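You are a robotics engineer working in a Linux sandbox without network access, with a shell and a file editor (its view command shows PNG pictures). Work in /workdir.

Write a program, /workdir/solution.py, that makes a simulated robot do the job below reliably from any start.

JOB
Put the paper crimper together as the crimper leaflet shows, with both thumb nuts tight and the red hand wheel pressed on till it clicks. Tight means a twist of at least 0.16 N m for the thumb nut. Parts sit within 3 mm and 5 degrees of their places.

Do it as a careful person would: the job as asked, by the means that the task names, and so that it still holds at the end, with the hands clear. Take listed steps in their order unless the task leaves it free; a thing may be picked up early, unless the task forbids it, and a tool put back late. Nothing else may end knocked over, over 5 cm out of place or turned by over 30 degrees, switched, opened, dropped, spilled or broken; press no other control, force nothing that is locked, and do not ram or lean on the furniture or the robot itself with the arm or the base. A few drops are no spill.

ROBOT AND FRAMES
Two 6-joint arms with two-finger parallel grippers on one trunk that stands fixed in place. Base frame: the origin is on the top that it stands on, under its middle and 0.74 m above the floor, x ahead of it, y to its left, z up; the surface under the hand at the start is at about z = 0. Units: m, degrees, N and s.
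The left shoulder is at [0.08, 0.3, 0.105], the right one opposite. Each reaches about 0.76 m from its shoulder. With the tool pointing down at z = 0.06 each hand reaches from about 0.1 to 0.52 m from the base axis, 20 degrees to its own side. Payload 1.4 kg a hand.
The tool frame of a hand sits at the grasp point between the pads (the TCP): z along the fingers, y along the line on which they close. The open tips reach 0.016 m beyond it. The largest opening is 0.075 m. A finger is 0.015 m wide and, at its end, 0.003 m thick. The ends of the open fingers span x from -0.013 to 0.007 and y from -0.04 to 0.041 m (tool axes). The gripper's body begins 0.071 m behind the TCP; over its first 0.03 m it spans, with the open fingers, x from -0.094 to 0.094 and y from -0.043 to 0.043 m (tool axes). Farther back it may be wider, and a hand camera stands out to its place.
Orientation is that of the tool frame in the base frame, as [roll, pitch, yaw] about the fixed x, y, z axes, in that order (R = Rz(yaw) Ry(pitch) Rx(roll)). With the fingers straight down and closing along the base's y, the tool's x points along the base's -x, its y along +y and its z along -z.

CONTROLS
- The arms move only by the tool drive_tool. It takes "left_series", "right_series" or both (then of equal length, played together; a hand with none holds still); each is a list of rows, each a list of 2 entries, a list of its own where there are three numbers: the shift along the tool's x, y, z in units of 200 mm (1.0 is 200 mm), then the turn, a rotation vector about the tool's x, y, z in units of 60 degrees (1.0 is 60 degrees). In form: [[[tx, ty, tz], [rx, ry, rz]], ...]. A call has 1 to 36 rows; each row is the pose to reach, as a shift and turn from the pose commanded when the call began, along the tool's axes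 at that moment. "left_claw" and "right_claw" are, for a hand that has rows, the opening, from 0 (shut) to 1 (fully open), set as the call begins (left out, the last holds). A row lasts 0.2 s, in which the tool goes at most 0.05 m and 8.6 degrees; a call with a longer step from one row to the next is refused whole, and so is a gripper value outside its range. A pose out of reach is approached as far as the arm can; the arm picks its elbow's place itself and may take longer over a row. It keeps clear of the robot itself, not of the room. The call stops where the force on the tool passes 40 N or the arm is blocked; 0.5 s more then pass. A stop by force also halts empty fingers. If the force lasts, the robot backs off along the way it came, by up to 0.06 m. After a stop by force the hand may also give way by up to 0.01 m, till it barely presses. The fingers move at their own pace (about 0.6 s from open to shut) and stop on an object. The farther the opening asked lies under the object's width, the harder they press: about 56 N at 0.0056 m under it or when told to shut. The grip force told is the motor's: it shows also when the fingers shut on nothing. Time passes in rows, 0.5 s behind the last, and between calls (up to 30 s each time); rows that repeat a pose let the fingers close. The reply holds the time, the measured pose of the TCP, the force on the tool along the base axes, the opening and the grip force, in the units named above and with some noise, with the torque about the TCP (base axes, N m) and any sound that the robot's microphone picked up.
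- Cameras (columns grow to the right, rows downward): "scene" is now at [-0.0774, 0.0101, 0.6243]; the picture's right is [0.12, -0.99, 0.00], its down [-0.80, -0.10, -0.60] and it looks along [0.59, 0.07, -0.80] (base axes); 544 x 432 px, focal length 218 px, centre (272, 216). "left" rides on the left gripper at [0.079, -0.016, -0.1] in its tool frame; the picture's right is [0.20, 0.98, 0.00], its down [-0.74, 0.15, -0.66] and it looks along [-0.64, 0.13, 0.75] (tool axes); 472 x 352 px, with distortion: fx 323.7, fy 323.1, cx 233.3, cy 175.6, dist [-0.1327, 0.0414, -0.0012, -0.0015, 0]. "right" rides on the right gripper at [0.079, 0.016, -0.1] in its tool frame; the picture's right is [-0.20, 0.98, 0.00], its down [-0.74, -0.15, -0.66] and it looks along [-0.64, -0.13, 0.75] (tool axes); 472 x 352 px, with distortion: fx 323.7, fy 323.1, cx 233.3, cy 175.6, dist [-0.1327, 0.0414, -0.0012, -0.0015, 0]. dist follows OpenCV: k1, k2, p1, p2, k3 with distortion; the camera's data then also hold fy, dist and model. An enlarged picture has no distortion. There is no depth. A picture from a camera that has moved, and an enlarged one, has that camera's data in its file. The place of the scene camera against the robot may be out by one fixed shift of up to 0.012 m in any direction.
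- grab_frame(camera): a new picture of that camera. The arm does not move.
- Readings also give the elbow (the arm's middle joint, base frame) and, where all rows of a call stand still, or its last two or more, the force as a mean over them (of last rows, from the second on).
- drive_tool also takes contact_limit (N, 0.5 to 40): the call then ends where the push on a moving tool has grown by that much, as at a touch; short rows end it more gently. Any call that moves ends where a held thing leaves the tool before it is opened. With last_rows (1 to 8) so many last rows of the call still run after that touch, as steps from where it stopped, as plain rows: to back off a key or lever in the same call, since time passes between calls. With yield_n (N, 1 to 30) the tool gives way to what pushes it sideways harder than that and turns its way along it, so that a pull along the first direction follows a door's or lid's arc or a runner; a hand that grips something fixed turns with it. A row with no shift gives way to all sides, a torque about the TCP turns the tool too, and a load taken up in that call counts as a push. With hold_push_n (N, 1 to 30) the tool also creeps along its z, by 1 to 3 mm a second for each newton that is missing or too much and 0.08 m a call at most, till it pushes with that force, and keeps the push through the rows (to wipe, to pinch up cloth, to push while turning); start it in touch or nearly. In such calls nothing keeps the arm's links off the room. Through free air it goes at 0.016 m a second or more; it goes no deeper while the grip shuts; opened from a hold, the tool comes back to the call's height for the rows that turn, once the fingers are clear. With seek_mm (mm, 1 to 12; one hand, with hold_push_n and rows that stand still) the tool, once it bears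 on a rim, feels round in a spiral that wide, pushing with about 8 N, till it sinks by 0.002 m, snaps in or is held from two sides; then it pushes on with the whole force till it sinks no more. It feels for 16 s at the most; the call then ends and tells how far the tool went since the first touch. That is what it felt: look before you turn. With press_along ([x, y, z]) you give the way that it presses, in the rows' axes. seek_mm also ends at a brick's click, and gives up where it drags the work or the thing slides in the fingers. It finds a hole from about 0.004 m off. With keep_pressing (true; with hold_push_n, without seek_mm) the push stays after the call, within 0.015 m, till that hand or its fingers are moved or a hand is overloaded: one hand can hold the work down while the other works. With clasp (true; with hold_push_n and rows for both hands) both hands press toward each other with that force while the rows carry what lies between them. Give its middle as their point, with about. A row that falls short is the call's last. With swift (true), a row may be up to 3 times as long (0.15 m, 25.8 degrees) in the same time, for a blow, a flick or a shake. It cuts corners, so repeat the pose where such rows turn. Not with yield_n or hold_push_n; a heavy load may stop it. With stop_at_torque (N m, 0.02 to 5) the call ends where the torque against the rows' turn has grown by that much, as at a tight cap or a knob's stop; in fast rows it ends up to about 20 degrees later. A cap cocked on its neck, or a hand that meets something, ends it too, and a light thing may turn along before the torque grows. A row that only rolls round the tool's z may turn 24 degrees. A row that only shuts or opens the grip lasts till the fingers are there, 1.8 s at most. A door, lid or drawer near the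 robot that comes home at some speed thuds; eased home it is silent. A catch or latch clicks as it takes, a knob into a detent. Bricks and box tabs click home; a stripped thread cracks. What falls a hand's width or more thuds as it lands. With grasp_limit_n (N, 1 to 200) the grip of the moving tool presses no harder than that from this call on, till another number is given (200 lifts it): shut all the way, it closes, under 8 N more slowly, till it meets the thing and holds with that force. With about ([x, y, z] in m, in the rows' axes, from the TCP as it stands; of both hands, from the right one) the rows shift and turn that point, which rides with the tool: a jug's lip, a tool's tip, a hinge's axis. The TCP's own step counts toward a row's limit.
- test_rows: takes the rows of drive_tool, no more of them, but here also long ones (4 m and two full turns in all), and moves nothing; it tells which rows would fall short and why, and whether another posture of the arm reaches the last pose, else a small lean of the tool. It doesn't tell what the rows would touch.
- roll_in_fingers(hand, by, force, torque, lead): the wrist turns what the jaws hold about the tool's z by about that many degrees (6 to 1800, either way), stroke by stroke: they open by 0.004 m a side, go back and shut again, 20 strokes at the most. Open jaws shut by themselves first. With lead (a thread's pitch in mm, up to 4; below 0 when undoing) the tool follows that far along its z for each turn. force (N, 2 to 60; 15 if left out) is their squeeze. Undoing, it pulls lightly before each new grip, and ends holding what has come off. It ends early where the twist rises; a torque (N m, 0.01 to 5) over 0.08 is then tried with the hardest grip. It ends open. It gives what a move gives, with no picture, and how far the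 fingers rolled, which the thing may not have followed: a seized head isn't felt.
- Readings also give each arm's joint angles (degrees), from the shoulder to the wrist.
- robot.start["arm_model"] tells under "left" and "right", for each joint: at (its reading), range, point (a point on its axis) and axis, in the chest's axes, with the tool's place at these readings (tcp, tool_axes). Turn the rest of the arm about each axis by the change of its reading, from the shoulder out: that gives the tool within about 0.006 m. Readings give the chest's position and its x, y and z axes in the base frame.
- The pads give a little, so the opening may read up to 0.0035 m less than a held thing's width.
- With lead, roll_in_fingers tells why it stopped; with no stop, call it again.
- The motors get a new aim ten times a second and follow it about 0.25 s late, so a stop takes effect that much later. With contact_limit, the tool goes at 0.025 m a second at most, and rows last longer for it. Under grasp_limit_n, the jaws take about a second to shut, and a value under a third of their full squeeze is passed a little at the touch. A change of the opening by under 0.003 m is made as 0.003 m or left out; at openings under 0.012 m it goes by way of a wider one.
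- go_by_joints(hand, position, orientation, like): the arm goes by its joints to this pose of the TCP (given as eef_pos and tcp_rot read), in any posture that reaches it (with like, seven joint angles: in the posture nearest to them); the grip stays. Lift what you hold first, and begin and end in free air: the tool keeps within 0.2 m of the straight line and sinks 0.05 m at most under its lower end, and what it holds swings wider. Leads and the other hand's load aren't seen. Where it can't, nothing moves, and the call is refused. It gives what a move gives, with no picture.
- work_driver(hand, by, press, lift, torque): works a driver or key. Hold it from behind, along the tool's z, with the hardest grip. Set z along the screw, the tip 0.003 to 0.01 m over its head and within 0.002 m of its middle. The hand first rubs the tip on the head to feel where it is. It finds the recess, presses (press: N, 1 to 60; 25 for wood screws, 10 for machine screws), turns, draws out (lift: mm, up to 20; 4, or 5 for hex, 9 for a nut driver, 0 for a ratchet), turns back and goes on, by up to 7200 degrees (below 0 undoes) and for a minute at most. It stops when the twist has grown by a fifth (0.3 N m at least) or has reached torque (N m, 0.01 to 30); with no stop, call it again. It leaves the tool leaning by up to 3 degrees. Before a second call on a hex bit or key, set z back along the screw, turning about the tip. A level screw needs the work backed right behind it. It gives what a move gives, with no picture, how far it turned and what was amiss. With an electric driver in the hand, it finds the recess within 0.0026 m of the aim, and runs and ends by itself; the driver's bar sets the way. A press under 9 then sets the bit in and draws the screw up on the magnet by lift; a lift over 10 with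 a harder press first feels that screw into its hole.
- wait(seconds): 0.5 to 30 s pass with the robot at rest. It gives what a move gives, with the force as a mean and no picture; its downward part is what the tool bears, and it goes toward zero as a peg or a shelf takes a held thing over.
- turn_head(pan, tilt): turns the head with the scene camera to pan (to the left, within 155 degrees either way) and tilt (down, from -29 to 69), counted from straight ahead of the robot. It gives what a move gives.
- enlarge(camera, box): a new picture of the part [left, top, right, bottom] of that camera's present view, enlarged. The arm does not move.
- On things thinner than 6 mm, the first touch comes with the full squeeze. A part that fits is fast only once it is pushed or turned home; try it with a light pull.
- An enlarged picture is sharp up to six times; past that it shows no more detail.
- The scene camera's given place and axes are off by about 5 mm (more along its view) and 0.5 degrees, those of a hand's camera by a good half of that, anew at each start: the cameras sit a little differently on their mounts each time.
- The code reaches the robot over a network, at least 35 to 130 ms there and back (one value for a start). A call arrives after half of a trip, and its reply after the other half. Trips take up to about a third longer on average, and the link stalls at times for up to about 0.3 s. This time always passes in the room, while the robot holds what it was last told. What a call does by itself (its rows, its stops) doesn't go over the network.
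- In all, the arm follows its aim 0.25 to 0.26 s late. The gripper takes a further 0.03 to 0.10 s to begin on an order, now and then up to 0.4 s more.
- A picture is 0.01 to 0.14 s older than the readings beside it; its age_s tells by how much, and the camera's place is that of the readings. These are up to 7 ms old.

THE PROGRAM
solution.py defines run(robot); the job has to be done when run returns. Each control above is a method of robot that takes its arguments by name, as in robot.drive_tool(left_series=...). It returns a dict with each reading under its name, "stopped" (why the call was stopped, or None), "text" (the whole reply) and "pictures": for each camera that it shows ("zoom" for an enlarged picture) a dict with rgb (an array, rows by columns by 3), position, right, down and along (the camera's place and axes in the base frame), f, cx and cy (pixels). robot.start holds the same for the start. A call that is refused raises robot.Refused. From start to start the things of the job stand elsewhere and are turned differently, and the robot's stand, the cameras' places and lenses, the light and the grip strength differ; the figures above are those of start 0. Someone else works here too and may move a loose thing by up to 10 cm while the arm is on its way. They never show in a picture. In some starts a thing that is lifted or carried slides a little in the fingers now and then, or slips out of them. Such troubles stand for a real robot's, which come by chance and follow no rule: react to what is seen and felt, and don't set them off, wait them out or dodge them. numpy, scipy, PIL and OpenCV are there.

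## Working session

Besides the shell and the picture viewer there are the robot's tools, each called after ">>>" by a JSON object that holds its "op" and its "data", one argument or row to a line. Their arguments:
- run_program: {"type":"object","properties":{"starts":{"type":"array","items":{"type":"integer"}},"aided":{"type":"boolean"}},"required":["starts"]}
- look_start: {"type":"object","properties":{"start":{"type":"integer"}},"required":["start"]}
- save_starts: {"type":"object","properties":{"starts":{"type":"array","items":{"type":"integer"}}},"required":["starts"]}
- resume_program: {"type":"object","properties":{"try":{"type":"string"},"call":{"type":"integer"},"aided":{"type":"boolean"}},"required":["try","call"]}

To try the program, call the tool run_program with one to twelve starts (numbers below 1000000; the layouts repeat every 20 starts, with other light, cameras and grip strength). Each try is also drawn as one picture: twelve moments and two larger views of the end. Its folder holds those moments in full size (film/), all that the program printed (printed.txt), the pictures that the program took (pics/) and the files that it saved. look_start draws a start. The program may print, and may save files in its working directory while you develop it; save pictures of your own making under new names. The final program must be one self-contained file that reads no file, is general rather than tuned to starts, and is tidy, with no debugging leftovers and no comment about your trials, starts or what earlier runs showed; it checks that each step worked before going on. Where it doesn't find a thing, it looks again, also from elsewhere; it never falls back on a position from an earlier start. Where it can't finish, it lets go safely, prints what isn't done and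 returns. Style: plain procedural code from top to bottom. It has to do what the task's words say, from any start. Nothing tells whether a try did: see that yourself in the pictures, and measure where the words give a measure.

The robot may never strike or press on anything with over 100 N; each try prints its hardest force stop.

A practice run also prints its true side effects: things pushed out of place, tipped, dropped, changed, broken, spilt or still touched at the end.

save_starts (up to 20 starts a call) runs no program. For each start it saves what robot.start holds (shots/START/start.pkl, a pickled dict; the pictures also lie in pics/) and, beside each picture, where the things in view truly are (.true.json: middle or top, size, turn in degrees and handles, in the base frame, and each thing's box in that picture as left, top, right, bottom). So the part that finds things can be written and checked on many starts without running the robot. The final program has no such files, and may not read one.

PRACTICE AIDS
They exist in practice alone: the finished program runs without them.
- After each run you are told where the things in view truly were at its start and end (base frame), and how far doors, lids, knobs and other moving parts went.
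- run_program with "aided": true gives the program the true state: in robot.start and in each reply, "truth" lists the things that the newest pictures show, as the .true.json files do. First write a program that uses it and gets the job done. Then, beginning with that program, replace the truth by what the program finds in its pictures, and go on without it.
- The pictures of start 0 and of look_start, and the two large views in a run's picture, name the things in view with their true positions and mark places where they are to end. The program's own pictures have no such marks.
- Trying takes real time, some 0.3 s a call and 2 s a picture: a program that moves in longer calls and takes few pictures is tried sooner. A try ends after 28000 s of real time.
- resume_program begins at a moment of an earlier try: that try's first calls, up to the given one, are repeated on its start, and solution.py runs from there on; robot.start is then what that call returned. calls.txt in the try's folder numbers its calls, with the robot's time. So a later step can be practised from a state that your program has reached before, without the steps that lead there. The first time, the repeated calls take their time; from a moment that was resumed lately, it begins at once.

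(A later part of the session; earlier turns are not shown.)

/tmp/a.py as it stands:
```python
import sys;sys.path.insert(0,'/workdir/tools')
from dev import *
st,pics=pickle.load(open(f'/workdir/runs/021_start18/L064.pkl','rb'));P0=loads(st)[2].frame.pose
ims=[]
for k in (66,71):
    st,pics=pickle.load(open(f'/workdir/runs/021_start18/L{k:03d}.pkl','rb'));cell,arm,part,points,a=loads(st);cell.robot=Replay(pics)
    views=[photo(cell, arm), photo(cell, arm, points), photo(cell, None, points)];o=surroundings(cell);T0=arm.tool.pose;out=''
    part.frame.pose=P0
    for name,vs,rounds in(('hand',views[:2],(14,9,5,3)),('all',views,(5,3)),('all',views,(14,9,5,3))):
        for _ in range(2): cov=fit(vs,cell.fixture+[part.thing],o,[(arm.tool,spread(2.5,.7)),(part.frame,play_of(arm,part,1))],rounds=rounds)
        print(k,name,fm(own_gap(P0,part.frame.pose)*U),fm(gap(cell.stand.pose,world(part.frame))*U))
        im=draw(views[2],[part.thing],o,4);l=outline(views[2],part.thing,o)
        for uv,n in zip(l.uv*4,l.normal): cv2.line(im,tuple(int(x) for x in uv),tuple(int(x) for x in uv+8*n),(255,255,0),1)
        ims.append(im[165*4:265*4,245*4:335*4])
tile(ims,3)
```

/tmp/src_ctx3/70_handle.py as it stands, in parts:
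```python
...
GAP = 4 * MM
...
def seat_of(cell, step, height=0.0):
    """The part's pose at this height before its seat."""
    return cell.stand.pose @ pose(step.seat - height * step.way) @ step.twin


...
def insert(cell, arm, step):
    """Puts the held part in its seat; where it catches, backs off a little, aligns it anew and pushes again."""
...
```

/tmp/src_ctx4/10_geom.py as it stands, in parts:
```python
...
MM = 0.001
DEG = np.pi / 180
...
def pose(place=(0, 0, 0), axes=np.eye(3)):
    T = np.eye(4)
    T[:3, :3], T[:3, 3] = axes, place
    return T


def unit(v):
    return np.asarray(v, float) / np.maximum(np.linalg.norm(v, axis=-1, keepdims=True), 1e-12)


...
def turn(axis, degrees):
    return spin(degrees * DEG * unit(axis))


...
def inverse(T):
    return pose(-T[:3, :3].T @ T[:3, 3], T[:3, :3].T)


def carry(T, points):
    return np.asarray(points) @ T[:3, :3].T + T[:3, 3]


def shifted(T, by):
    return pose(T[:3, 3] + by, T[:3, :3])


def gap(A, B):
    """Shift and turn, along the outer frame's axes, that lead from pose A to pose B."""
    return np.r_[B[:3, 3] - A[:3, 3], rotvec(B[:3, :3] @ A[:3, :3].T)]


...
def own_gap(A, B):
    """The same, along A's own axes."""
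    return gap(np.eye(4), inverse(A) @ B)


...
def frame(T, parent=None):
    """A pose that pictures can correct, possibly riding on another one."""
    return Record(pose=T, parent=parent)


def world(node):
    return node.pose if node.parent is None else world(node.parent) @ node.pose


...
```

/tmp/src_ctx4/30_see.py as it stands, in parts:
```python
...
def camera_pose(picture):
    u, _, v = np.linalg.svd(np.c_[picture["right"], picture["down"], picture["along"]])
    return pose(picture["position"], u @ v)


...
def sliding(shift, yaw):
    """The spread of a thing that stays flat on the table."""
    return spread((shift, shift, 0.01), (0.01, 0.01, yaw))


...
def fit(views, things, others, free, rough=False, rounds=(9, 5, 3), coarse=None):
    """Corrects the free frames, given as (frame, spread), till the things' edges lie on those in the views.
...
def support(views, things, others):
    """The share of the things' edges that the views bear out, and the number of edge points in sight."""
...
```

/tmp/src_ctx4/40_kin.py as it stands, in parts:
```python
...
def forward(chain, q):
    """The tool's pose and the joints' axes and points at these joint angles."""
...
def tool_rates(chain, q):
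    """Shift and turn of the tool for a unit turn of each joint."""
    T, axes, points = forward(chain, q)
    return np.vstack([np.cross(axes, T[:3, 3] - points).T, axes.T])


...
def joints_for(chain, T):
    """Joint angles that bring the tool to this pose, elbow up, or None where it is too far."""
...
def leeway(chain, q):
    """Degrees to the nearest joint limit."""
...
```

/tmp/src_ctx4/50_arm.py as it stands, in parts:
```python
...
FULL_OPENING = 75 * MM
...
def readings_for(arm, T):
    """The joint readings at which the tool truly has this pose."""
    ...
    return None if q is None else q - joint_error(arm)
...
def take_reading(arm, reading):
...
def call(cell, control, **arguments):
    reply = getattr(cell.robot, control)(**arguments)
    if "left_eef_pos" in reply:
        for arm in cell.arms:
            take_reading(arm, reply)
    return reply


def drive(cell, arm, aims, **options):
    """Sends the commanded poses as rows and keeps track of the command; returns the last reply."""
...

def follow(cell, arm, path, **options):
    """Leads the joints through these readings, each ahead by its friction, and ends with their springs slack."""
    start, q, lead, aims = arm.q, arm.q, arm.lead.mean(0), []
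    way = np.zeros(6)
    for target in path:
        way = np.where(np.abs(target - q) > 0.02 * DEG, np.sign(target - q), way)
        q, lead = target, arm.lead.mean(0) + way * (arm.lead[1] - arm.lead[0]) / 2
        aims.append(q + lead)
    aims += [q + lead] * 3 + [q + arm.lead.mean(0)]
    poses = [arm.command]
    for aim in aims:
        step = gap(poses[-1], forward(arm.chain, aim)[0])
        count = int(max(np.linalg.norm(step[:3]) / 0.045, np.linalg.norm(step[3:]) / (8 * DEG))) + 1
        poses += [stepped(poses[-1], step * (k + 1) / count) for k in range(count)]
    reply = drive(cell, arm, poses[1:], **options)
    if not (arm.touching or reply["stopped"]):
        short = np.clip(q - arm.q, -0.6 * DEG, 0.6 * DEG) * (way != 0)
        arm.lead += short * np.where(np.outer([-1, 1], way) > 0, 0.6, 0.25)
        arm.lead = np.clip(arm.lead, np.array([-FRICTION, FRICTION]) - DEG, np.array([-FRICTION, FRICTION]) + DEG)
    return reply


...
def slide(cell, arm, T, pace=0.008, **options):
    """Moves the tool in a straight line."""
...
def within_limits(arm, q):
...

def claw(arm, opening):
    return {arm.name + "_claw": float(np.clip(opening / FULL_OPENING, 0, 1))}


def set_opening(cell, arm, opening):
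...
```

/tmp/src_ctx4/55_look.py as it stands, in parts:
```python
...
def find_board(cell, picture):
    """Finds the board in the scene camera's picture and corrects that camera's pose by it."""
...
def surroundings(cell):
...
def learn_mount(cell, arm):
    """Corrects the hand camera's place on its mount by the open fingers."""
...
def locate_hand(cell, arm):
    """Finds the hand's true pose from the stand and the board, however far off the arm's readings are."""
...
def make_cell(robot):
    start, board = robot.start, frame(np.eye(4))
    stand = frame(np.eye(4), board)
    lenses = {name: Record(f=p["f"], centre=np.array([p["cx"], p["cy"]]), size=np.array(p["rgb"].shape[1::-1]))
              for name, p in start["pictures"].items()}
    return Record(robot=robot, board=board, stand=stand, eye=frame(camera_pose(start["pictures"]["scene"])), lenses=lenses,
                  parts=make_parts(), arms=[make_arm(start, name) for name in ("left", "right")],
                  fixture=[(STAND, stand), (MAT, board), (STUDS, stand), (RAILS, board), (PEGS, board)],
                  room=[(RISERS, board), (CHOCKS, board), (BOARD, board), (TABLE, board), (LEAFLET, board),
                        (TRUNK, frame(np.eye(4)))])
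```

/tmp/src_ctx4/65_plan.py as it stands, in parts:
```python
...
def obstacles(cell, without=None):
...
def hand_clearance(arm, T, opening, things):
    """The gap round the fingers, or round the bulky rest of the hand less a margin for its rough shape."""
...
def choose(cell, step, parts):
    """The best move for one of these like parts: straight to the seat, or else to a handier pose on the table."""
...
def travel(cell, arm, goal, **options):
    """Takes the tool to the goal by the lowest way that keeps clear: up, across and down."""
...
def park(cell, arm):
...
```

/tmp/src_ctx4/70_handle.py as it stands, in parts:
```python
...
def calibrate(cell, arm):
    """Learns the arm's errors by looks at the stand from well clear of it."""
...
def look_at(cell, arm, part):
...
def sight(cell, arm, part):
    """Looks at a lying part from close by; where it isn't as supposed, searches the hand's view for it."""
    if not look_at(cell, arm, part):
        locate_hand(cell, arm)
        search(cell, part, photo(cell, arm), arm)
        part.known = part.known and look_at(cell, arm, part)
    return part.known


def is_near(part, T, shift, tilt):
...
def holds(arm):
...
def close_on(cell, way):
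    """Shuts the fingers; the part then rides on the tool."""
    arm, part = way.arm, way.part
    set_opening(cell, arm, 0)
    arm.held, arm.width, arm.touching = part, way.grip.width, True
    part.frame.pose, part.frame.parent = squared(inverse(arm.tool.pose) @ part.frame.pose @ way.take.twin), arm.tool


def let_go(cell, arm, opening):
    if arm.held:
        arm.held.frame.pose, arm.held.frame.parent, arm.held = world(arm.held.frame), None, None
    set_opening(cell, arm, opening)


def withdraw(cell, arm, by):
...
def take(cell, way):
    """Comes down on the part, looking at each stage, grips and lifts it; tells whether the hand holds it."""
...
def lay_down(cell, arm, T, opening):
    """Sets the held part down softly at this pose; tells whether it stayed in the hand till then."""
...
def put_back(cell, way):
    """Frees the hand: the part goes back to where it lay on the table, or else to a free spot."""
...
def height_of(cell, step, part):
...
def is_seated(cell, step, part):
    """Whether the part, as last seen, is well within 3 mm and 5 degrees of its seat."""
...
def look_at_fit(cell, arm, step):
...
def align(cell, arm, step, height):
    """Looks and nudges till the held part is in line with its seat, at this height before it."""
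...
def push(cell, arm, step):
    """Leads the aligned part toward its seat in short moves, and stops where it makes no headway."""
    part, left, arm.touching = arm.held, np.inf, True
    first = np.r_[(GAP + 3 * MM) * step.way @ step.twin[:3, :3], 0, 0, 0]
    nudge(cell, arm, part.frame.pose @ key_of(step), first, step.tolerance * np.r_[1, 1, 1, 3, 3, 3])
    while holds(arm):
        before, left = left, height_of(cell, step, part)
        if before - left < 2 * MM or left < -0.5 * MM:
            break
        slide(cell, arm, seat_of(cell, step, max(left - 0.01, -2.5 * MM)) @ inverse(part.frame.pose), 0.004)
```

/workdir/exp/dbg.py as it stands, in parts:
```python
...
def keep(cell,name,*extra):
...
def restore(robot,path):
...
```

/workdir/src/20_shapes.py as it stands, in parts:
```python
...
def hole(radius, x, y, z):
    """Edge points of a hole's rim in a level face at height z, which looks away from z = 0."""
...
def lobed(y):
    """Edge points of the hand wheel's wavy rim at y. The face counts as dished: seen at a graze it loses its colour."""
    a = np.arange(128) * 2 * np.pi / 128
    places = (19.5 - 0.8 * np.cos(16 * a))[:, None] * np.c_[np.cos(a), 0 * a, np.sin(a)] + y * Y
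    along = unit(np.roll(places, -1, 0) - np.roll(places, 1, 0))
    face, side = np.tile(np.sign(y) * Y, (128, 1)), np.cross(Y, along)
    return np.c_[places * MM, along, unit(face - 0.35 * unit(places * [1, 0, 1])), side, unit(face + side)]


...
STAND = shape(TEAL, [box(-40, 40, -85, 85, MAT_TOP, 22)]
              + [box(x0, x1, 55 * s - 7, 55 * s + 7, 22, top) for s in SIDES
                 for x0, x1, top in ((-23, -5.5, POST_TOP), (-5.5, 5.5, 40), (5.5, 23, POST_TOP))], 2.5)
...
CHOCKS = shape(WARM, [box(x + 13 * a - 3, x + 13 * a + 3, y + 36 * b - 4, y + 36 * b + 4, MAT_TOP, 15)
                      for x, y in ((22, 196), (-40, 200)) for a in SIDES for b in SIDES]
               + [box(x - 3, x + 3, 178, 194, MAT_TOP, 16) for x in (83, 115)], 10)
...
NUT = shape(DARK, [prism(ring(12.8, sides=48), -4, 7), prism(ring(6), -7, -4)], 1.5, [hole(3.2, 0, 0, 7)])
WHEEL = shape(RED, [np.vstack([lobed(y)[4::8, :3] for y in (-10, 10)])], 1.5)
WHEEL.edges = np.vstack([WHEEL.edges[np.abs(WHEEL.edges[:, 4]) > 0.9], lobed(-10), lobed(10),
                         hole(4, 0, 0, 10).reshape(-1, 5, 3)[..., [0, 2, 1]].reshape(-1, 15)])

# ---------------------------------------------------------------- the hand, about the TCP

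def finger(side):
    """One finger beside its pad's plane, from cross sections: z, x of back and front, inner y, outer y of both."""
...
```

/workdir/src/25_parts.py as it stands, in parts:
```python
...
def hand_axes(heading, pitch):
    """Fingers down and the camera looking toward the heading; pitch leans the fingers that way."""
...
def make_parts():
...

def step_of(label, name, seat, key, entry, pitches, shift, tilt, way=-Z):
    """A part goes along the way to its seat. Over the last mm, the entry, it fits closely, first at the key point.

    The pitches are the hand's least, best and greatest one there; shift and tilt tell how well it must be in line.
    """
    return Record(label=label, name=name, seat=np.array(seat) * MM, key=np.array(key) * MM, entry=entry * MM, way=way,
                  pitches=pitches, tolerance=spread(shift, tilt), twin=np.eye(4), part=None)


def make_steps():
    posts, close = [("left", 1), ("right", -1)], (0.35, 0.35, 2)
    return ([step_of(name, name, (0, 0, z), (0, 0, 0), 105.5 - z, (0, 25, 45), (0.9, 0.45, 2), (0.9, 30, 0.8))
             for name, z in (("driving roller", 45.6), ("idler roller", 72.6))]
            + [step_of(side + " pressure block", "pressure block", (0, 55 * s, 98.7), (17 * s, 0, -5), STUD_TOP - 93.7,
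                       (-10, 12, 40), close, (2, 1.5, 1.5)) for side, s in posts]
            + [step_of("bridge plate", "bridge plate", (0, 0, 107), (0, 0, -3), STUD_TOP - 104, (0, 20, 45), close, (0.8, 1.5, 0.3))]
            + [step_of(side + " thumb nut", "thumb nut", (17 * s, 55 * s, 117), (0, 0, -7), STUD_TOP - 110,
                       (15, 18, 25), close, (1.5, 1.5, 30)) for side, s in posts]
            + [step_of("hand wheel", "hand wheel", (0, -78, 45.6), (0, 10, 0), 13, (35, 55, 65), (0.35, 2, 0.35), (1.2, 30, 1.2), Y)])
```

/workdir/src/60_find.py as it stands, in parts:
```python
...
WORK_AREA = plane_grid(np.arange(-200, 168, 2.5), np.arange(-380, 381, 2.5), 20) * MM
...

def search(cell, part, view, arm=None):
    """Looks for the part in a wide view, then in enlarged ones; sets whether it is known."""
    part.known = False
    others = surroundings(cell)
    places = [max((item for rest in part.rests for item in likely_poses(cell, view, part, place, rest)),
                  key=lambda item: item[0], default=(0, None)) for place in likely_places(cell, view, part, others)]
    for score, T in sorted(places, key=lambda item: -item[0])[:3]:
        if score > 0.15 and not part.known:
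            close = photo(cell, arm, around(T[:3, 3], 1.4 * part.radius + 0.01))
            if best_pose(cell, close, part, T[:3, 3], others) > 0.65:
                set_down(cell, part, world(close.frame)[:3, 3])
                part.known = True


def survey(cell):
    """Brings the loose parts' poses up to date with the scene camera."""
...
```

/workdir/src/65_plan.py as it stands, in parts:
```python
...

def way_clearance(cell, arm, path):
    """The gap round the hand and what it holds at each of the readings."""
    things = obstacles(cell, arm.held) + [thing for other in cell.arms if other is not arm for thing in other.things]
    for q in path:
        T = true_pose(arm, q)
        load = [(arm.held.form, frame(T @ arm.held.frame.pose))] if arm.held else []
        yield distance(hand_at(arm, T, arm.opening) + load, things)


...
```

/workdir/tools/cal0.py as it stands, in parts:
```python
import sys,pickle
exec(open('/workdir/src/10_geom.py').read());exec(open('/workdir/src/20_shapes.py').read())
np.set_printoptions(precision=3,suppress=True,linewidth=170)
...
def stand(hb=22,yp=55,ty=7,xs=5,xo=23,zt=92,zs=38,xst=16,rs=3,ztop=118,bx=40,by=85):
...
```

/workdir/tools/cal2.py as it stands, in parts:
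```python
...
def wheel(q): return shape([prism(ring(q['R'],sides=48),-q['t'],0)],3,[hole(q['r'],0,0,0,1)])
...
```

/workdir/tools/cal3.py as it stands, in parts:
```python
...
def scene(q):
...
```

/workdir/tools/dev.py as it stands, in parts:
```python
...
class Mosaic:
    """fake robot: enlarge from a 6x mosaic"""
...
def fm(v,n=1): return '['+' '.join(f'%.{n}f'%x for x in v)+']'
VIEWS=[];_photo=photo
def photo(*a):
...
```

View /workdir/view/a.png

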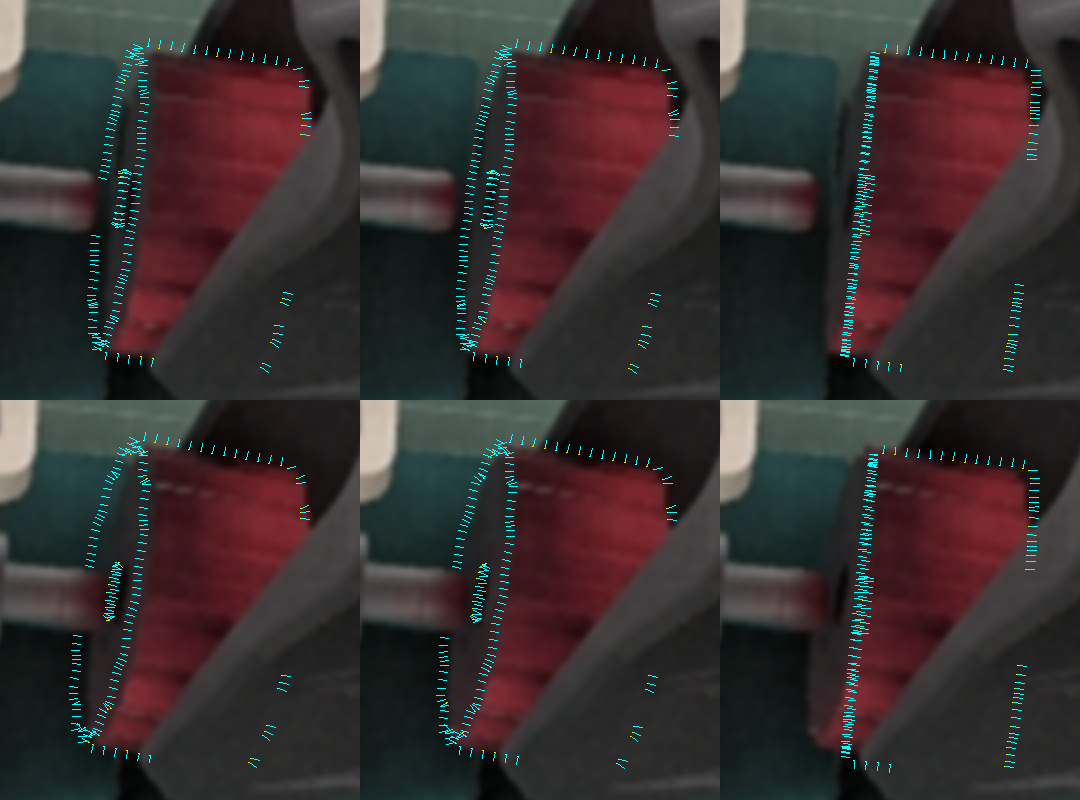

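```bash
cd /workdir && export OMP_NUM_THREADS=1 OPENBLAS_NUM_THREADS=1 && python3 - <<'EOF'
p='/workdir/src/20_shapes.py';s=open(p).read()
s=s.replace("unit(face - 0.35 * unit","unit(face + 0.35 * unit").replace("counts as dished","counts as domed")
old=s[s.index('WHEEL.edges = '):s.index('\n\n# ---------------------------------------------------------------- the hand')]
s=s.replace(old,'''WHEEL.edges = np.vstack([WHEEL.edges[np.abs(WHEEL.edges[:, 4]) > 0.9], lobed(-10), lobed(10)])
BORE = Record(**dict(vars(WHEEL), edges=hole(4, 0, 0, 10).reshape(-1, 5, 3)[..., [0, 2, 1]].reshape(-1, 15)))
''')
open(p,'w').write(s)
p='/workdir/src/60_find.py';s=open(p).read()
s=s.replace('''def search(cell''','''def face_by_bore(view, wheel, others):
    """The wheel's outline is the same either way round; its bore faces the camera only if the view shows it there."""
    T = wheel.frame.pose
    facing = T[:3, 1] @ unit(world(view.frame)[:3, 3] - T[:3, 3])
    toward, away = [T, T @ pose(axes=turn(Z, 180))][::1 if facing > 0 else -1]
    if abs(facing) < 0.3:
        wheel.frame.pose = toward if toward[1, 1] > 0 else away
    else:
        share, count = support([view], [(BORE, frame(toward))], [thing for thing in others if thing is not wheel.thing])
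        wheel.frame.pose = T if count < 12 else toward if share > 0.6 else away


def search(cell''')
s=s.replace('''                part.known = True
''','''                part.known = True
                if part.form is WHEEL:
                    face_by_bore(close, part, others)
''')
open(p,'w').write(s)
p='/workdir/src/70_handle.py';s=open(p).read()
s=s.replace('''        part.known = part.known and look_at(cell, arm, part)
''','''        part.known = part.known and look_at(cell, arm, part)
    if part.known and part.form is WHEEL:
        face_by_bore(photo(cell, arm), part, surroundings(cell))
''')
open(p,'w').write(s)
EOF
python3 /tmp/a.py; cat > /tmp/b.py <<'EOF'
import sys;sys.path.insert(0,'/workdir/tools')
from dev import *
def test(n):
    m=Mosaic(n);cell=m.cell;cell.room.insert(0,(CHOCKS,cell.stand));cell.stand.parent=None
    p=cell.parts[3];wide = photo(cell, None, carry(cell.board.pose, WORK_AREA.reshape(-1, 3)));search(cell,p,wide)
    return '%d %s %s %s\n'%(n,p.known,fm(gap(cell.stand.pose,p.frame.pose)*U),support(VIEWS[-1:],[p.thing],cell.fixture))
from multiprocessing import Pool
print(''.join(Pool(2).map(test,[1,4,6,10,12,13,14,15,16,18])))
EOF
python3 /tmp/b.py; python3 -c "
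import json,glob
for n in range(20):
    d=json.load(open(glob.glob('shots/%d/pics/*scene.true.json'%n)[0]))['things'];print([(t['yaw'],t['tilt']) for t in d if t['name']=='hand wheel'],end=' ')"
```

```text
66 hand [0.3 3.7 1.1 -1.4 -3.5 0.1] [0.9 -94.1 47.0 3.4 -3.1 -0.1]
66 all [0.2 3.5 1.2 -0.9 -3.5 0.1] [0.8 -95.0 47.2 3.9 -3.1 -0.1]
66 all [0.2 3.4 1.2 -0.9 -3.5 0.1] [0.8 -95.0 47.1 3.9 -3.1 -0.1]
71 hand [0.3 3.7 1.1 -1.3 -3.4 0.1] [0.6 -91.2 48.0 7.4 0.6 -0.1]
71 all [0.2 3.4 1.1 -1.3 -3.4 0.2] [0.6 -92.1 48.0 7.5 0.6 0.1]
71 all [0.2 3.5 1.2 -1.3 -3.4 0.3] [0.6 -92.1 48.0 7.5 0.6 0.1]
1 True [97.2 184.5 32.6 0.0 0.0 0.3] (np.float32(0.99097395), 126)
4 True [95.5 185.2 32.6 -0.0 -0.0 0.2] (np.float32(0.99206346), 126)
6 True [95.3 184.7 33.3 0.0 -0.0 -0.0] (np.float32(0.9418673), 132)
10 True [96.3 185.2 33.1 -0.0 -0.0 0.1] (np.float32(0.9845487), 120)
12 True [96.3 184.2 33.3 0.0 -0.0 0.3] (np.float32(0.96323544), 134)
13 True [95.8 184.8 33.1 0.0 -0.0 0.3] (np.float32(0.9510676), 130)
14 True [97.3 186.3 29.9 0.0 -0.0 0.2] (np.float32(0.9712), 132)
15 True [96.1 184.5 33.5 0.0 0.0 0.0] (np.float32(0.9757791), 126)
16 True [99.3 185.7 29.5 0.0 -0.0 0.1] (np.float32(0.9821243), 126)
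18 True [97.2 186.2 30.1 0.0 0.0 0.6] (np.float32(0.9422609), 148)

[(-180.0, 90)] [(-180.0, 90)] [(-180.0, 90)] [(-180.0, 90)] [(-180.0, 90)] [(-180.0, 90)] [(-180.0, 90)] [(-180.0, 90)] [(-180.0, 90)] [(-180.0, 90)] [(-180.0, 90)] [(-180.0, 90)] [(-180.0, 90)] [(-180.0, 90)] [(-180.0, 90)] [(-180.0, 90)] [(-180.0, 90)] [(-180.0, 90)] [(-180.0, 90)] [(-180.0, 90)] 
```

```bash
cd /workdir && export OMP_NUM_THREADS=1 OPENBLAS_NUM_THREADS=1 && python3 - <<'EOF'
def sub(p,a,b,n=1):
    s=open('/workdir/src/'+p).read();assert a in s,(p,a);open('/workdir/src/'+p,'w').write(s.replace(a,b) if n==0 else s.replace(a,b,n))
sub('50_arm.py','''JERK = ''','''STIFFNESS = np.array([80, 80, 80, 10, 10, 10])
JERK = ''')
sub('50_arm.py','''def follow(cell, arm, path, **options):
    """Leads the joints through these readings, each ahead by its friction, and ends with their springs slack."""''','''def follow(cell, arm, path, pause=0, **options):
    """After so many still rows, leads the joints through the readings, each ahead by its friction, and then slackens."""''')
sub('50_arm.py','''    start, q, lead, aims = arm.q, arm.q, arm.lead.mean(0), []
    way = np.zeros(6)
''','''    q, lead, way = arm.q, arm.lead.mean(0), np.zeros(6)
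    aims = [q + lead] * pause
''')
sub('50_arm.py','''def claw(arm''','''def lean(cell, arm, force):
    """Tenses the joints' springs till the tool, where something holds it, bears on that with this force."""
    q0 = joints_for(arm.chain, arm.command)
    q1 = arm.q + arm.lead.mean(0) + tool_rates(arm.chain, arm.q)[:3].T @ force / STIFFNESS
    return drive(cell, arm, [forward(arm.chain, q0 + (q1 - q0) * min(1, k / 6))[0] for k in range(1, 9)])


def claw(arm''')
sub('25_parts.py','''def step_of(label, name, seat, key, entry, pitches, shift, tilt, way=-Z):
    """A part goes along the way to its seat. Over the last mm, the entry, it fits closely, first at the key point.

    The pitches are the hand's least, best and greatest one there; shift and tilt tell how well it must be in line.
    """
    return Record(label=label, name=name, seat=np.array(seat) * MM, key=np.array(key) * MM, entry=entry * MM, way=way,
''','''def step_of(label, name, seat, key, entry, pitches, shift, tilt, stop=0, way=-Z):
    """A part goes along the way to its seat. Over the last mm, the entry, it fits closely, first at the key point.

    It slides as far as the stop; the rest takes a thread or a press. The pitches are the hand's least, best and
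    greatest one there; shift and tilt tell how well the part must be in line.
    """
    return Record(label=label, name=name, seat=np.array(seat) * MM, key=np.array(key) * MM, entry=entry * MM, stop=stop * MM, way=way,
''')
sub('25_parts.py','(1.5, 1.5, 30))','(1.5, 1.5, 30), 6)')
sub('25_parts.py','(1.2, 30, 1.2), Y)','(1.2, 30, 1.2), 4, Y)')
sub('70_handle.py','''        if before - left < 2 * MM or left < -0.5 * MM:
            break
        slide(cell, arm, seat_of(cell, step, max(left - 0.01, -2.5 * MM)) @ inverse(part.frame.pose), 0.004)
''','''        if before - left < 2 * MM or left < step.stop - 0.5 * MM:
            break
        slide(cell, arm, seat_of(cell, step, max(left - 0.01, step.stop - 2.5 * MM)) @ inverse(part.frame.pose), 0.004)


def back_off(cell, arm, step, by):
    slide(cell, arm, shifted(arm.tool.pose, -by * cell.stand.pose[:3, :3] @ step.way))


def insert(cell, arm, step):
    """Slides the held part in as far as its stop; where it catches, backs off a little, aligns it anew and pushes again."""
    part, height = arm.held, step.entry + GAP
    if not travel(cell, arm, seat_of(cell, step, height + 0.012) @ inverse(part.frame.pose)):
        return False
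    for _ in range(6):
        if not align(cell, arm, step, height):
            return False
        push(cell, arm, step)
        if not holds(arm):
            return False
        look_at_fit(cell, arm, step)
        if height_of(cell, step, part) < step.stop + min(2 * MM, 0.6 * (step.entry - step.stop)):
            return True
        height = min(height_of(cell, step, part), step.entry) + GAP
        back_off(cell, arm, step, GAP)
    return False
''')
sub('70_handle.py','''    set_opening(cell, arm, 0)
    arm.held, arm.width''','''    drive(cell, arm, [arm.command] * 3, grasp_limit_n=200, **claw(arm, 0))
    arm.held, arm.width''')
open('/workdir/src/75_fasten.py','w').write('''

# ---------------------------------------------------------------- screwing a nut down

THREAD = 1.0 * MM


def on_nut(cell, step, hold, height, by):
    """The tool's pose on the nut at this height before its seat, turned by so many degrees about the stud."""
    return seat_of(cell, step, height) @ pose(axes=turn(Z, by)) @ hold


def stroke_ends(cell, arm, step, hold, opening):
    """How far the hand can turn about the stud each way."""
    things, ends = obstacles(cell, step.part), []
    for way in (1, -1):
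        free = 0
        for by in way * np.arange(5, 91, 5):
            T = on_nut(cell, step, hold, 0, by)
            slack = min(leeway(arm.chain, readings_for(arm, shifted(T, rise * Z))) for rise in (0, step.stop))
            if slack < 6 or hand_clearance(arm, T, opening, things) < MM:
                break
            free = by
        ends.append(free)
    return ends


def turn_of(cell, arm, step, hold):
    return own_gap(seat_of(cell, step), arm.tool.pose @ inverse(hold))[5] / DEG


def twist(cell, arm, step, hold, height, to, pace, **options):
    """Turns the hand about the stud, pace degrees a row; returns how far it went clockwise and whether it was stopped."""
    start = turn_of(cell, arm, step, hold)
    turns = np.linspace(start, to, int(abs(to - start) / pace) + 2)[1:]
    path = [readings_for(arm, on_nut(cell, step, hold, height, by)) for by in turns]
    reply = follow(cell, arm, [within_limits(arm, q) for q in path if q is not None], **options)
    return start - turn_of(cell, arm, step, hold), reply["stopped"]


def is_tight(cell, arm, step, hold, height):
    """Winds the wrist's spring up by 3 degrees at a time; it bears with over 0.3 N m once the nut yields under 1 of them."""
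    for _ in range(12):
        went, stopped = twist(cell, arm, step, hold, height, turn_of(cell, arm, step, hold) - 3, 1.5)
        if went > 2.3 or stopped:
            return False
        if went < 1:
            return True
    return False


def screw(cell, way, step):
    """Turns the nut down its stud stroke by stroke till it is tight on the plate; tells whether it is."""
    arm, nut, hold, opening = way.arm, way.part, way.grip.pose, way.put.opening
    top, bottom = stroke_ends(cell, arm, step, hold, opening)
    height, unseen, tight = height_of(cell, step, nut), 0, False
    for _ in range(int(3600 / max(top - bottom, 60))):
        sink = 2 * MM if height > step.stop - 0.5 * MM else 0.3 * MM
        arm.touching = True
        went, stopped = twist(cell, arm, step, hold, height - sink, bottom + 6, 6, pause=6, stop_at_torque=0.25,
                              grasp_limit_n=35, **claw(arm, 0))
        if arm.opening < way.grip.width - 6 * MM:
            return False
        height, unseen = max(height - THREAD * went / 360, 0), unseen + went
        tight = bool(stopped) and is_tight(cell, arm, step, hold, height)
        release(arm)
        arm.touching = False
        twist(cell, arm, step, hold, height, turn_of(cell, arm, step, hold) if tight else top, 8, pause=3, **claw(arm, opening))
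        if tight or unseen > 500:
            nut.frame.pose = seat_of(cell, step, height)
            if look_at(cell, arm, nut):
                height, unseen = height_of(cell, step, nut), 0
            if tight and height < 1.5 * MM:
                return True
    return False


# ---------------------------------------------------------------- pressing the wheel on

def brace(cell, arm):
    """Sets the fingertips against the outside of the left post; tells whether they got there."""
    goal = cell.stand.pose @ pose(np.array([0, 62, 58]) * MM, hand_axes(-90, 55)) @ pose(np.array([5.8, 0, -16]) * MM)
    if not travel(cell, arm, shifted(goal, 0.022 * cell.stand.pose[:3, 1]), **claw(arm, 24 * MM)):
        return False
    locate_hand(cell, arm)
    arm.touching = True
    return not slide(cell, arm, goal)["stopped"]


def press(cell, way):
    """Presses the wheel on ever harder till it clicks, while the other hand holds the stand against it."""
    arm, along, clicked = way.arm, cell.stand.pose[:3, 1], False
    other = next(one for one in cell.arms if one is not arm)
    braced = brace(cell, other)
    for force in (8, 14, 20, 26, 32) if braced else (8, 14):
        if braced:
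            lean(cell, other, -max(8, force - 13) * along)
        reply = lean(cell, arm, force * along)
        clicked = "click" in reply["text"]
        if clicked or reply["stopped"]:
            break
    for one, force in ((arm, 10), (other, 0), (arm, 0)):
        lean(cell, one, force * along)
    withdraw(cell, other, 0.025 * along)
    park(cell, other)
    return clicked
''')
sub('70_handle.py','''def let_go(cell, arm, opening):
    if arm.held:
        arm.held.frame.pose, arm.held.frame.parent, arm.held = world(arm.held.frame), None, None
    set_opening''','''def release(arm):
    if arm.held:
        arm.held.frame.pose, arm.held.frame.parent, arm.held = world(arm.held.frame), None, None


def let_go(cell, arm, opening):
    release(arm)
    set_opening''')
EOF
cat > exp/e15.py <<'EOF'
def tr(r):
    o=''
    for t in r.get('truth',{}).get('things',[]) if isinstance(r.get('truth'),dict) else r.get('truth',[]):
        if t['name'] in('hand wheel','crimper stand'): o+=' %s %s %.0f'%(t['name'][-5:],fm(np.array(t['centre'])*1e3,0),t['yaw'])
    return o
_lean=lean
def lean(cell,a,F):
    T=a.reading;r=_lean(cell,a,F)
    print(a.name[0],fm(F,0),'F',fm(r[a.name+'_ft_force'],0),'dx',fm(gap(T,a.reading)*U),tr(r),[l for l in r['text'].split('\n') if l[:5] not in('left_','right','chest','time_','head ')])
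    return r
def run(robot):
    cell,(part,old)=restore(robot,'/workdir/runs/021_start18/w0.pkl');left,arm=cell.arms
    step=make_steps()[7];step.twin=old.twin;part.frame.pose=part.frame.pose@pose(3*MM*Y,turn(X,9))
    print(insert(cell,arm,step),tr(LAST[0]));keep(cell,'w4',part,step)
    print(press(cell,Record(arm=arm)));look_at_fit(cell,arm,step)
EOF
./mk.sh e15
```

```text
(no output)
```

>>> {"op": "resume_program", "data": {
  "try": "021_start18",
  "call": 589,
  "aided": true
}}

```text
start 18: the program ran to its end; ended at 981 s after 49 calls; force stops 0; side effects: pc knob is still touched; picture: runs/024_start18/film.png
truly, at the start (base frame, m): driving roller middle [0.265, 0.24, 0.024], turned 12.0 degrees; idler roller middle [0.327, 0.246, 0.024], turned -4.0 degrees; pressure block middle [0.269, -0.096, 0.024], turned -90.0 degrees; pressure block middle [0.269, -0.162, 0.024], turned -90.0 degrees; bridge plate middle [0.363, -0.136, 0.023], turned -90.0 degrees; thumb nut middle [0.442, -0.015, 0.017], turned 46.0 degrees; thumb nut middle [0.382, -0.013, 0.017], turned -51.0 degrees; hand wheel middle [0.404, 0.236, 0.03], turned -180.0 degrees; crimper stand middle [0.305, 0.05, 0.064], turned -90.0 degrees; crimper project board middle [0.337, 0.05, 0.014], turned -90.0 degrees; crimper leaflet middle [0.577, 0.05, 0.133], turned -90.0 degrees; red twine spool middle [0.677, -0.48, 0.04], turned 90.0 degrees; green twine spool middle [0.637, -0.56, 0.04], turned 90.0 degrees; purple scrapbook album middle [0.617, 0.625, 0.048], turned -95.0 degrees; grey scrapbook album middle [0.617, 0.625, 0.016], turned -87.0 degrees
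truly, at the end (base frame, m): driving roller middle [0.305, 0.041, 0.046], turned -178.0 degrees; idler roller middle [0.305, 0.05, 0.073], turned -3.0 degrees; pressure block middle [0.305, 0.106, 0.091], turned -90.0 degrees; pressure block middle [0.306, -0.005, 0.091], turned -90.0 degrees; bridge plate middle [0.306, 0.05, 0.107], turned -89.0 degrees; thumb nut middle [0.322, 0.105, 0.117], turned 59.0 degrees; thumb nut middle [0.382, -0.013, 0.017], turned -51.0 degrees; hand wheel middle [0.306, -0.026, 0.047], turned -178.0 degrees; crimper stand middle [0.305, 0.05, 0.064], turned -90.0 degrees; crimper project board middle [0.337, 0.05, 0.014], turned -90.0 degrees; crimper leaflet middle [0.577, 0.05, 0.133], turned -90.0 degrees; purple scrapbook album middle [0.617, 0.625, 0.048], turned -95.0 degrees; grey scrapbook album middle [0.617, 0.625, 0.016], turned -87.0 degrees
0 0.0] got [0.6 7.8 0.9 0.1 -1.6 0.7] dq [1.6 -0.0 -0.1 -1.7 1.1 0.6]
   s [-1.2 8.7 -0.5] short [0.5 -0.9 0.0 -0.2 0.1 0.0] F [0 0 -1] w 37.8
 L75 c617 hand  ok sup 0.99/104 1.00/114 0.78/70 0.64/267 dT [0.3 -0.9 -0.0 -0.2 0.1 -0.2] dP [0.0 0.1 0.0 0.0 0.0 -0.1] at [-0.0 -79.3 45.6 0.1 0.0 -0.3]
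True  wheel [306 -29 46] -177 stand [305 50 64] -90
== kept w4 at call 617
   s [-0.4 -25.9 1.9] short [0.6 -2.8 -0.4 -0.6 0.1 -0.2] F [0 3 2] w 23.9
l [0 -8 0] F [-2 6 -0] dx [-0.1 -0.9 0.5 -0.3 -0.1 -0.2]  wheel [305 -29 46] -177 stand [305 50 64] -90 ["left joints allow a turn about the tool's z of: [50.0, -190.0]"]
r [-0 8 -0] F [0 -7 -2] dx [0.1 2.9 1.5 0.6 -0.4 0.4]  wheel [306 -27 47] -178 stand [305 50 64] -90 []
l [0 -8 0] F [0 6 -1] dx [0.0 -0.1 0.1 0.0 0.0 0.0]  wheel [306 -27 47] -178 stand [305 50 64] -90 ["left joints allow a turn about the tool's z of: [50.0, -190.0]"]
r [-0 14 -0] F [2 -12 -2] dx [-0.1 1.4 0.8 0.2 -0.1 0.1]  wheel [306 -27 47] -178 stand [305 50 64] -90 []
l [0 -8 0] F [0 7 -1] dx [0.1 0.0 0.0 -0.1 -0.0 0.0]  wheel [305 -27 47] -178 stand [305 50 64] -90 ["left joints allow a turn about the tool's z of: [50.0, -190.0]"]
r [-0 20 -0] F [0 -18 -2] dx [0.0 0.9 0.5 0.3 -0.1 0.1]  wheel [305 -27 47] -178 stand [305 50 64] -90 []
l [0 -13 0] F [2 14 -0] dx [0.1 -0.7 0.5 -0.1 -0.0 -0.1]  wheel [305 -27 47] -178 stand [305 50 64] -90 ["left joints allow a turn about the tool's z of: [50.0, -190.0]"]
   ! 628 drive_tool None ['heard: snap']
r [-0 26 -0] F [-1 -22 -4] dx [-0.1 2.3 0.7 0.2 -0.3 0.2]  wheel [305 -26 47] -178 stand [305 50 64] -90 ['heard: snap']
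l [0 -19 0] F [-2 17 -1] dx [0.0 -0.8 0.4 -0.3 -0.3 -0.2]  wheel [305 -26 47] -178 stand [305 50 64] -90 ["left joints allow a turn about the tool's z of: [50.0, -190.0]"]
r [-0 32 -0] F [2 -28 -2] dx [-0.2 1.1 0.5 0.3 -0.1 0.0]  wheel [305 -26 47] -178 stand [305 50 64] -90 []
r [-0 10 -0] F [-1 -13 -1] dx [0.4 -3.7 -2.0 -0.8 0.3 -0.4]  wheel [305 -26 47] -178 stand [305 50 64] -90 []
l [-0 0 -0] F [0 2 0] dx [0.6 2.7 -1.5 0.7 0.1 0.4]  wheel [306 -26 47] -178 stand [305 50 64] -90 ["left joints allow a turn about the tool's z of: [50.0, -190.0]"]
r [-0 0 -0] F [-1 -1 -2] dx [0.1 -2.0 -1.3 -0.4 0.2 -0.2]  wheel [305 -26 47] -178 stand [305 50 64] -90 []
   s [-0.2 25.0 -0.0] short [-0.5 -0.4 0.7 -0.5 0.1 0.0] F [1 -0 0] w 23.9
False
 L76 c638 hand  ok sup 1.00/104 1.00/114 0.78/65 0.63/281 dT [1.1 -1.9 -0.0 -0.2 0.1 -0.4] dP [0.0 -0.0 0.0 0.1 0.2 0.1] at [0.0 -75.9 46.4 0.6 -0.4 0.3]
```

```bash
cd /workdir && export OMP_NUM_THREADS=1 OPENBLAS_NUM_THREADS=1
cat > tools/sub.py <<'EOF'
def sub(p,a,b,n=1):
    s=open('/workdir/src/'+p).read();assert a in s,(p,a);open('/workdir/src/'+p,'w').write(s.replace(a,b) if n==0 else s.replace(a,b,n))
def func(p,name,new):
    import re
    s=open('/workdir/src/'+p).read();m=re.search(r'^def %s\(.*?(?=^\S|\Z)'%name,s,re.S|re.M);assert m,name
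    old=m.group(0);tail=old[len(old.rstrip('\n')):]
    open('/workdir/src/'+p,'w').write(s.replace(old,(new.strip('\n')+tail) if new.strip() else ''))
EOF
python3 - <<'EOF'
import sys;sys.path.insert(0,'/workdir/tools')
from sub import *
sub('25_parts.py','(0, -78, 45.6), (0, 10, 0), 13,','(0, -77, 45.6), (0, 10, 0), 14,')
sub('25_parts.py','(1.2, 30, 1.2), 4, Y)','(1.2, 30, 1.2), 3, Y)')
sub('50_arm.py','''            take_reading(arm, reply)
''','''            take_reading(arm, reply)
    cell.clicks += any(sound in reply.get("text", "") for sound in ("snap", "click"))
''')
sub('55_look.py','parts=make_parts(), arms=','clicks=0, parts=make_parts(), arms=')
func('75_fasten.py','press','''
def press(cell, arm, clicks):
    """Presses the wheel on ever harder, with the other hand against the stand, till one more click is heard."""
    along, other = cell.stand.pose[:3, 1], other_arm(cell, arm)
    braced = brace(cell, other)
    for force in (14, 20, 26, 31, 35) if braced else (14, 18):
        if braced:
            lean(cell, other, -max(8, force - 13) * along)
        if lean(cell, arm, force * along)["stopped"] or cell.clicks > clicks:
            break
    for one, force in ((arm, 10), (other, 0), (arm, 0)):
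        lean(cell, one, force * along)
    withdraw(cell, other, 0.025 * along)
    park(cell, other)
    return cell.clicks > clicks
''')
sub('65_plan.py','''def way_clearance(cell, arm, path):
    """The gap round the hand and what it holds at each of the readings."""
    things = obstacles(cell, arm.held) + [thing for other in cell.arms if other is not arm for thing in other.things]
''','''def other_arm(cell, arm):
    return next(other for other in cell.arms if other is not arm)


def way_clearance(cell, arm, path):
    """The gap round the hand and what it holds at each of the readings."""
    things = obstacles(cell, arm.held) + other_arm(cell, arm).things
''')
open('/workdir/src/80_job.py','w').write('''

# ---------------------------------------------------------------- the job

def get_ready(cell):
    """Finds the board, from other head angles if need be, and learns the arms' errors; tells whether that worked."""
    found = find_board(cell, cell.robot.start["pictures"]["scene"])
    for arm in cell.arms:
        mounted = learn_mount(cell, arm)
        park(cell, arm)
        if not mounted:
            learn_mount(cell, arm)
    for pan, tilt in ((0, 54), (-15, 50), (15, 50)):
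        if not found:
            call(cell, "turn_head", pan=pan, tilt=tilt)
            picture = call(cell, "grab_frame", camera="scene")["pictures"]["scene"]
            cell.eye.pose, cell.stand.pose, cell.stand.parent = camera_pose(picture), np.eye(4), cell.board
            found = find_board(cell, picture)
    if found:
        survey(cell, cell.parts)
        for arm in cell.arms:
            calibrate(cell, arm)
            park(cell, arm)
    return found


def hunt(cell, parts):
    """Searches the board and the table round it with the hands' cameras till one more of these parts is known."""
    missing = [part for part in parts if not part.known]
    for x, y, z, heading in ((110, 130, 120, 90), (-110, 150, 120, 90), (30, 300, 130, 90), (0, 200, 150, 0)):
        for arm in cell.arms if missing else ():
            goal = pose(np.array([x, y * arm.side, z]) * MM, hand_axes(-heading * arm.side, 5))
            park(cell, other_arm(cell, arm))
            if travel(cell, arm, cell.board.pose @ goal, **claw(arm, FULL_OPENING)):
                locate_hand(cell, arm)
                search(cell, missing[0], photo(cell, arm), arm)
                if missing[0].known:
                    return


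def next_move(cell, step):
    """Looks for the step's part, ever more thoroughly, and plans the next move with it; None if there is none."""
    parts = [step.part] if step.part else [part for part in cell.parts if part.name == step.name and not part.placed]
    for effort in range(3):
        if effort or not any(part.known for part in parts):
            for arm in cell.arms:
                park(cell, arm)
        survey(cell, parts)
        if effort == 2:
            hunt(cell, parts)
        way = choose(cell, step, [part for part in parts if part.known])
        if way:
            return way
    return None


def check_seat(cell, arm, step):
    """Draws the open hand back and looks whether the part stays in its seat."""
    part = step.part
    part.frame.pose = seat_of(cell, step) if height_of(cell, step, part) < 4 * MM else part.frame.pose
    for by in (step.entry + 0.012 if step.name.endswith("roller") else 0.028, 0.015):
        back_off(cell, arm, step, by)
        arm.touching = False
        if look_at(cell, arm, part):
            return is_seated(cell, step, part)
    part.known = False
    return False


def fit_part(cell, way, step):
    """Puts the held part in and fastens it; tells whether it ends in its seat."""
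    arm, clicks = way.arm, cell.clicks
    step.part, step.twin = way.part, way.put.twin
    done = insert(cell, arm, step)
    if done and way.part.form is NUT:
        done = screw(cell, way, step)
    elif done and way.part.form is WHEEL:
        done = press(cell, arm, clicks)
    if holds(arm) and not done:
        back_off(cell, arm, step, max(step.entry + 0.015 - height_of(cell, step, way.part), GAP))
        arm.touching, step.part = False, None
        return False
    let_go(cell, arm, way.put.opening)
    return check_seat(cell, arm, step) and done


def carry_out(cell, step):
    """Does one step of the leaflet, beginning anew where a part is missed, lost or won't go in."""
    for _ in range(12):
        way = next_move(cell, step)
        if way is None:
            return False
        arm, part = way.arm, way.part
        park(cell, other_arm(cell, arm))
        if take(cell, way):
            if not way.direct:
                lay_down(cell, arm, way.goal @ way.put.twin, way.put.opening)
            elif fit_part(cell, way, step):
                part.frame.pose, part.frame.parent = inverse(cell.stand.pose) @ part.frame.pose, cell.stand
                part.placed = True
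                return True
        if holds(arm):
            put_back(cell, way)
        if arm.held:
            let_go(cell, arm, way.take.opening)
            arm.touching = part.known = False
    return False


def run(robot):
    cell, steps = make_cell(robot), make_steps()
    try:
        if get_ready(cell):
            while steps and carry_out(cell, steps[0]):
                steps.pop(0)
    except robot.Refused as refusal:
        print("A move was refused:", refusal)
    for arm in cell.arms:
        if arm.held:
            let_go(cell, arm, arm.opening + 0.012)
        park(cell, arm)
    print("Not done: " + ", ".join(step.label for step in steps) + "." if steps else "The crimper is put together.")
''')
func('60_find.py','survey','''
def survey(cell, wanted):
    """Brings the loose parts' poses up to date with the scene camera, and searches for the wanted ones that are missing."""
    wide = photo(cell, None, carry(cell.board.pose, WORK_AREA.reshape(-1, 3)))
    close = photo(cell, None, carry(cell.stand.pose, STAND.corners * 1.2))
    fit([wide, close], cell.fixture, surroundings(cell), [(cell.board, sliding(1, 0.3)), (cell.stand, sliding(2, 1.5))])
    for part in cell.parts:
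        known = part.known
        if known and not part.placed:
            share, count = support([wide], [part.thing], surroundings(cell))
            part.known = share > 0.6 or count < 15
        if not part.known and (known or any(part is one for one in wanted)):
            search(cell, part, wide)
''')
EOF
cat >> exp/dbg.py <<'EOF'
import sys
def trace(name,show=lambda *a,**k:''):
    f=globals()[name]
    def g(*a,**k):
        t=time.process_time();r=f(*a,**k)
        log('>',name,'c%d'%NC[0],show(r,*a,**k),'cpu%.0f'%(time.process_time()-t));return r
    globals()[name]=g
hp=lambda T:'%.0f/%.0f'%(np.arctan2(-T[0,1],T[1,1])/DEG,np.arctan2(-T[2,0],-T[2,2])/DEG)
rel=lambda cell,T:fm(gap(np.eye(4),inverse(cell.stand.pose)@T)*U,0)
def wayfm(w,cell,step,*a):
    if not w: return step.label+' NONE'
    return '%s %s %s c%.1f w%.0f %s>%s op %.0f %.0f from %s'%(step.label,'direct' if w.direct else 'stage'+rel(cell,w.goal),w.arm.name,w.cost,w.grip.width*1e3,hp(w.start@w.take.twin@w.grip.pose),hp(w.goal@w.put.twin@w.grip.pose),(w.take.opening-w.grip.width)*1e3,(w.put.opening-w.grip.width)*1e3,rel(cell,w.start))
if 'carry_out' in globals():
    for n in('find_board','learn_mount','locate_hand','calibrate','take','lay_down','put_back','insert','screw','press','brace','check_seat','is_tight','stroke_ends','hunt'): trace(n,lambda r,*a,**k:r)
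    trace('choose',wayfm)
    trace('search',lambda r,cell,part,*a:'%s %s %s'%(part.name,part.known,rel(cell,part.frame.pose)))
    trace('twist',lambda r,cell,arm,step,hold,h,to,*a,**k:'h%.1f to %.0f went %.1f %s M%s F%s w%.1f'%(h*1e3,to,r[0],'STOP' if r[1] else '',fm(LAST[0][arm.name+'_wrist_torque'],2),fm(LAST[0][arm.name+'_ft_force'],0),arm.opening*1e3))
    _travel=travel
    def travel(cell,arm,goal,**k):
        r=_travel(cell,arm,goal,**k)
        if not r: log('> travel FAILED',arm.name,rel(cell,goal))
        return r
    _carry_out=carry_out
    def carry_out(cell,step):
        keep(cell,'s%d'%[s.label for s in make_steps()].index(step.label));t=time.time();r=_carry_out(cell,step)
        log('>>>',step.label,r,'c%d'%NC[0],'real %.0f'%(time.time()-t));return r
    _print=print;LOG=[None]
    def log(*a):
        if LOG[0] is None: LOG[0]=open('log.txt','w',buffering=1)
        _print(*a,file=LOG[0])
        if a[0]=='>>>' and not a[2]: _print(*a)
EOF
echo "" > exp/e0.py; ./mk.sh e0
```

```text
(no output)
```

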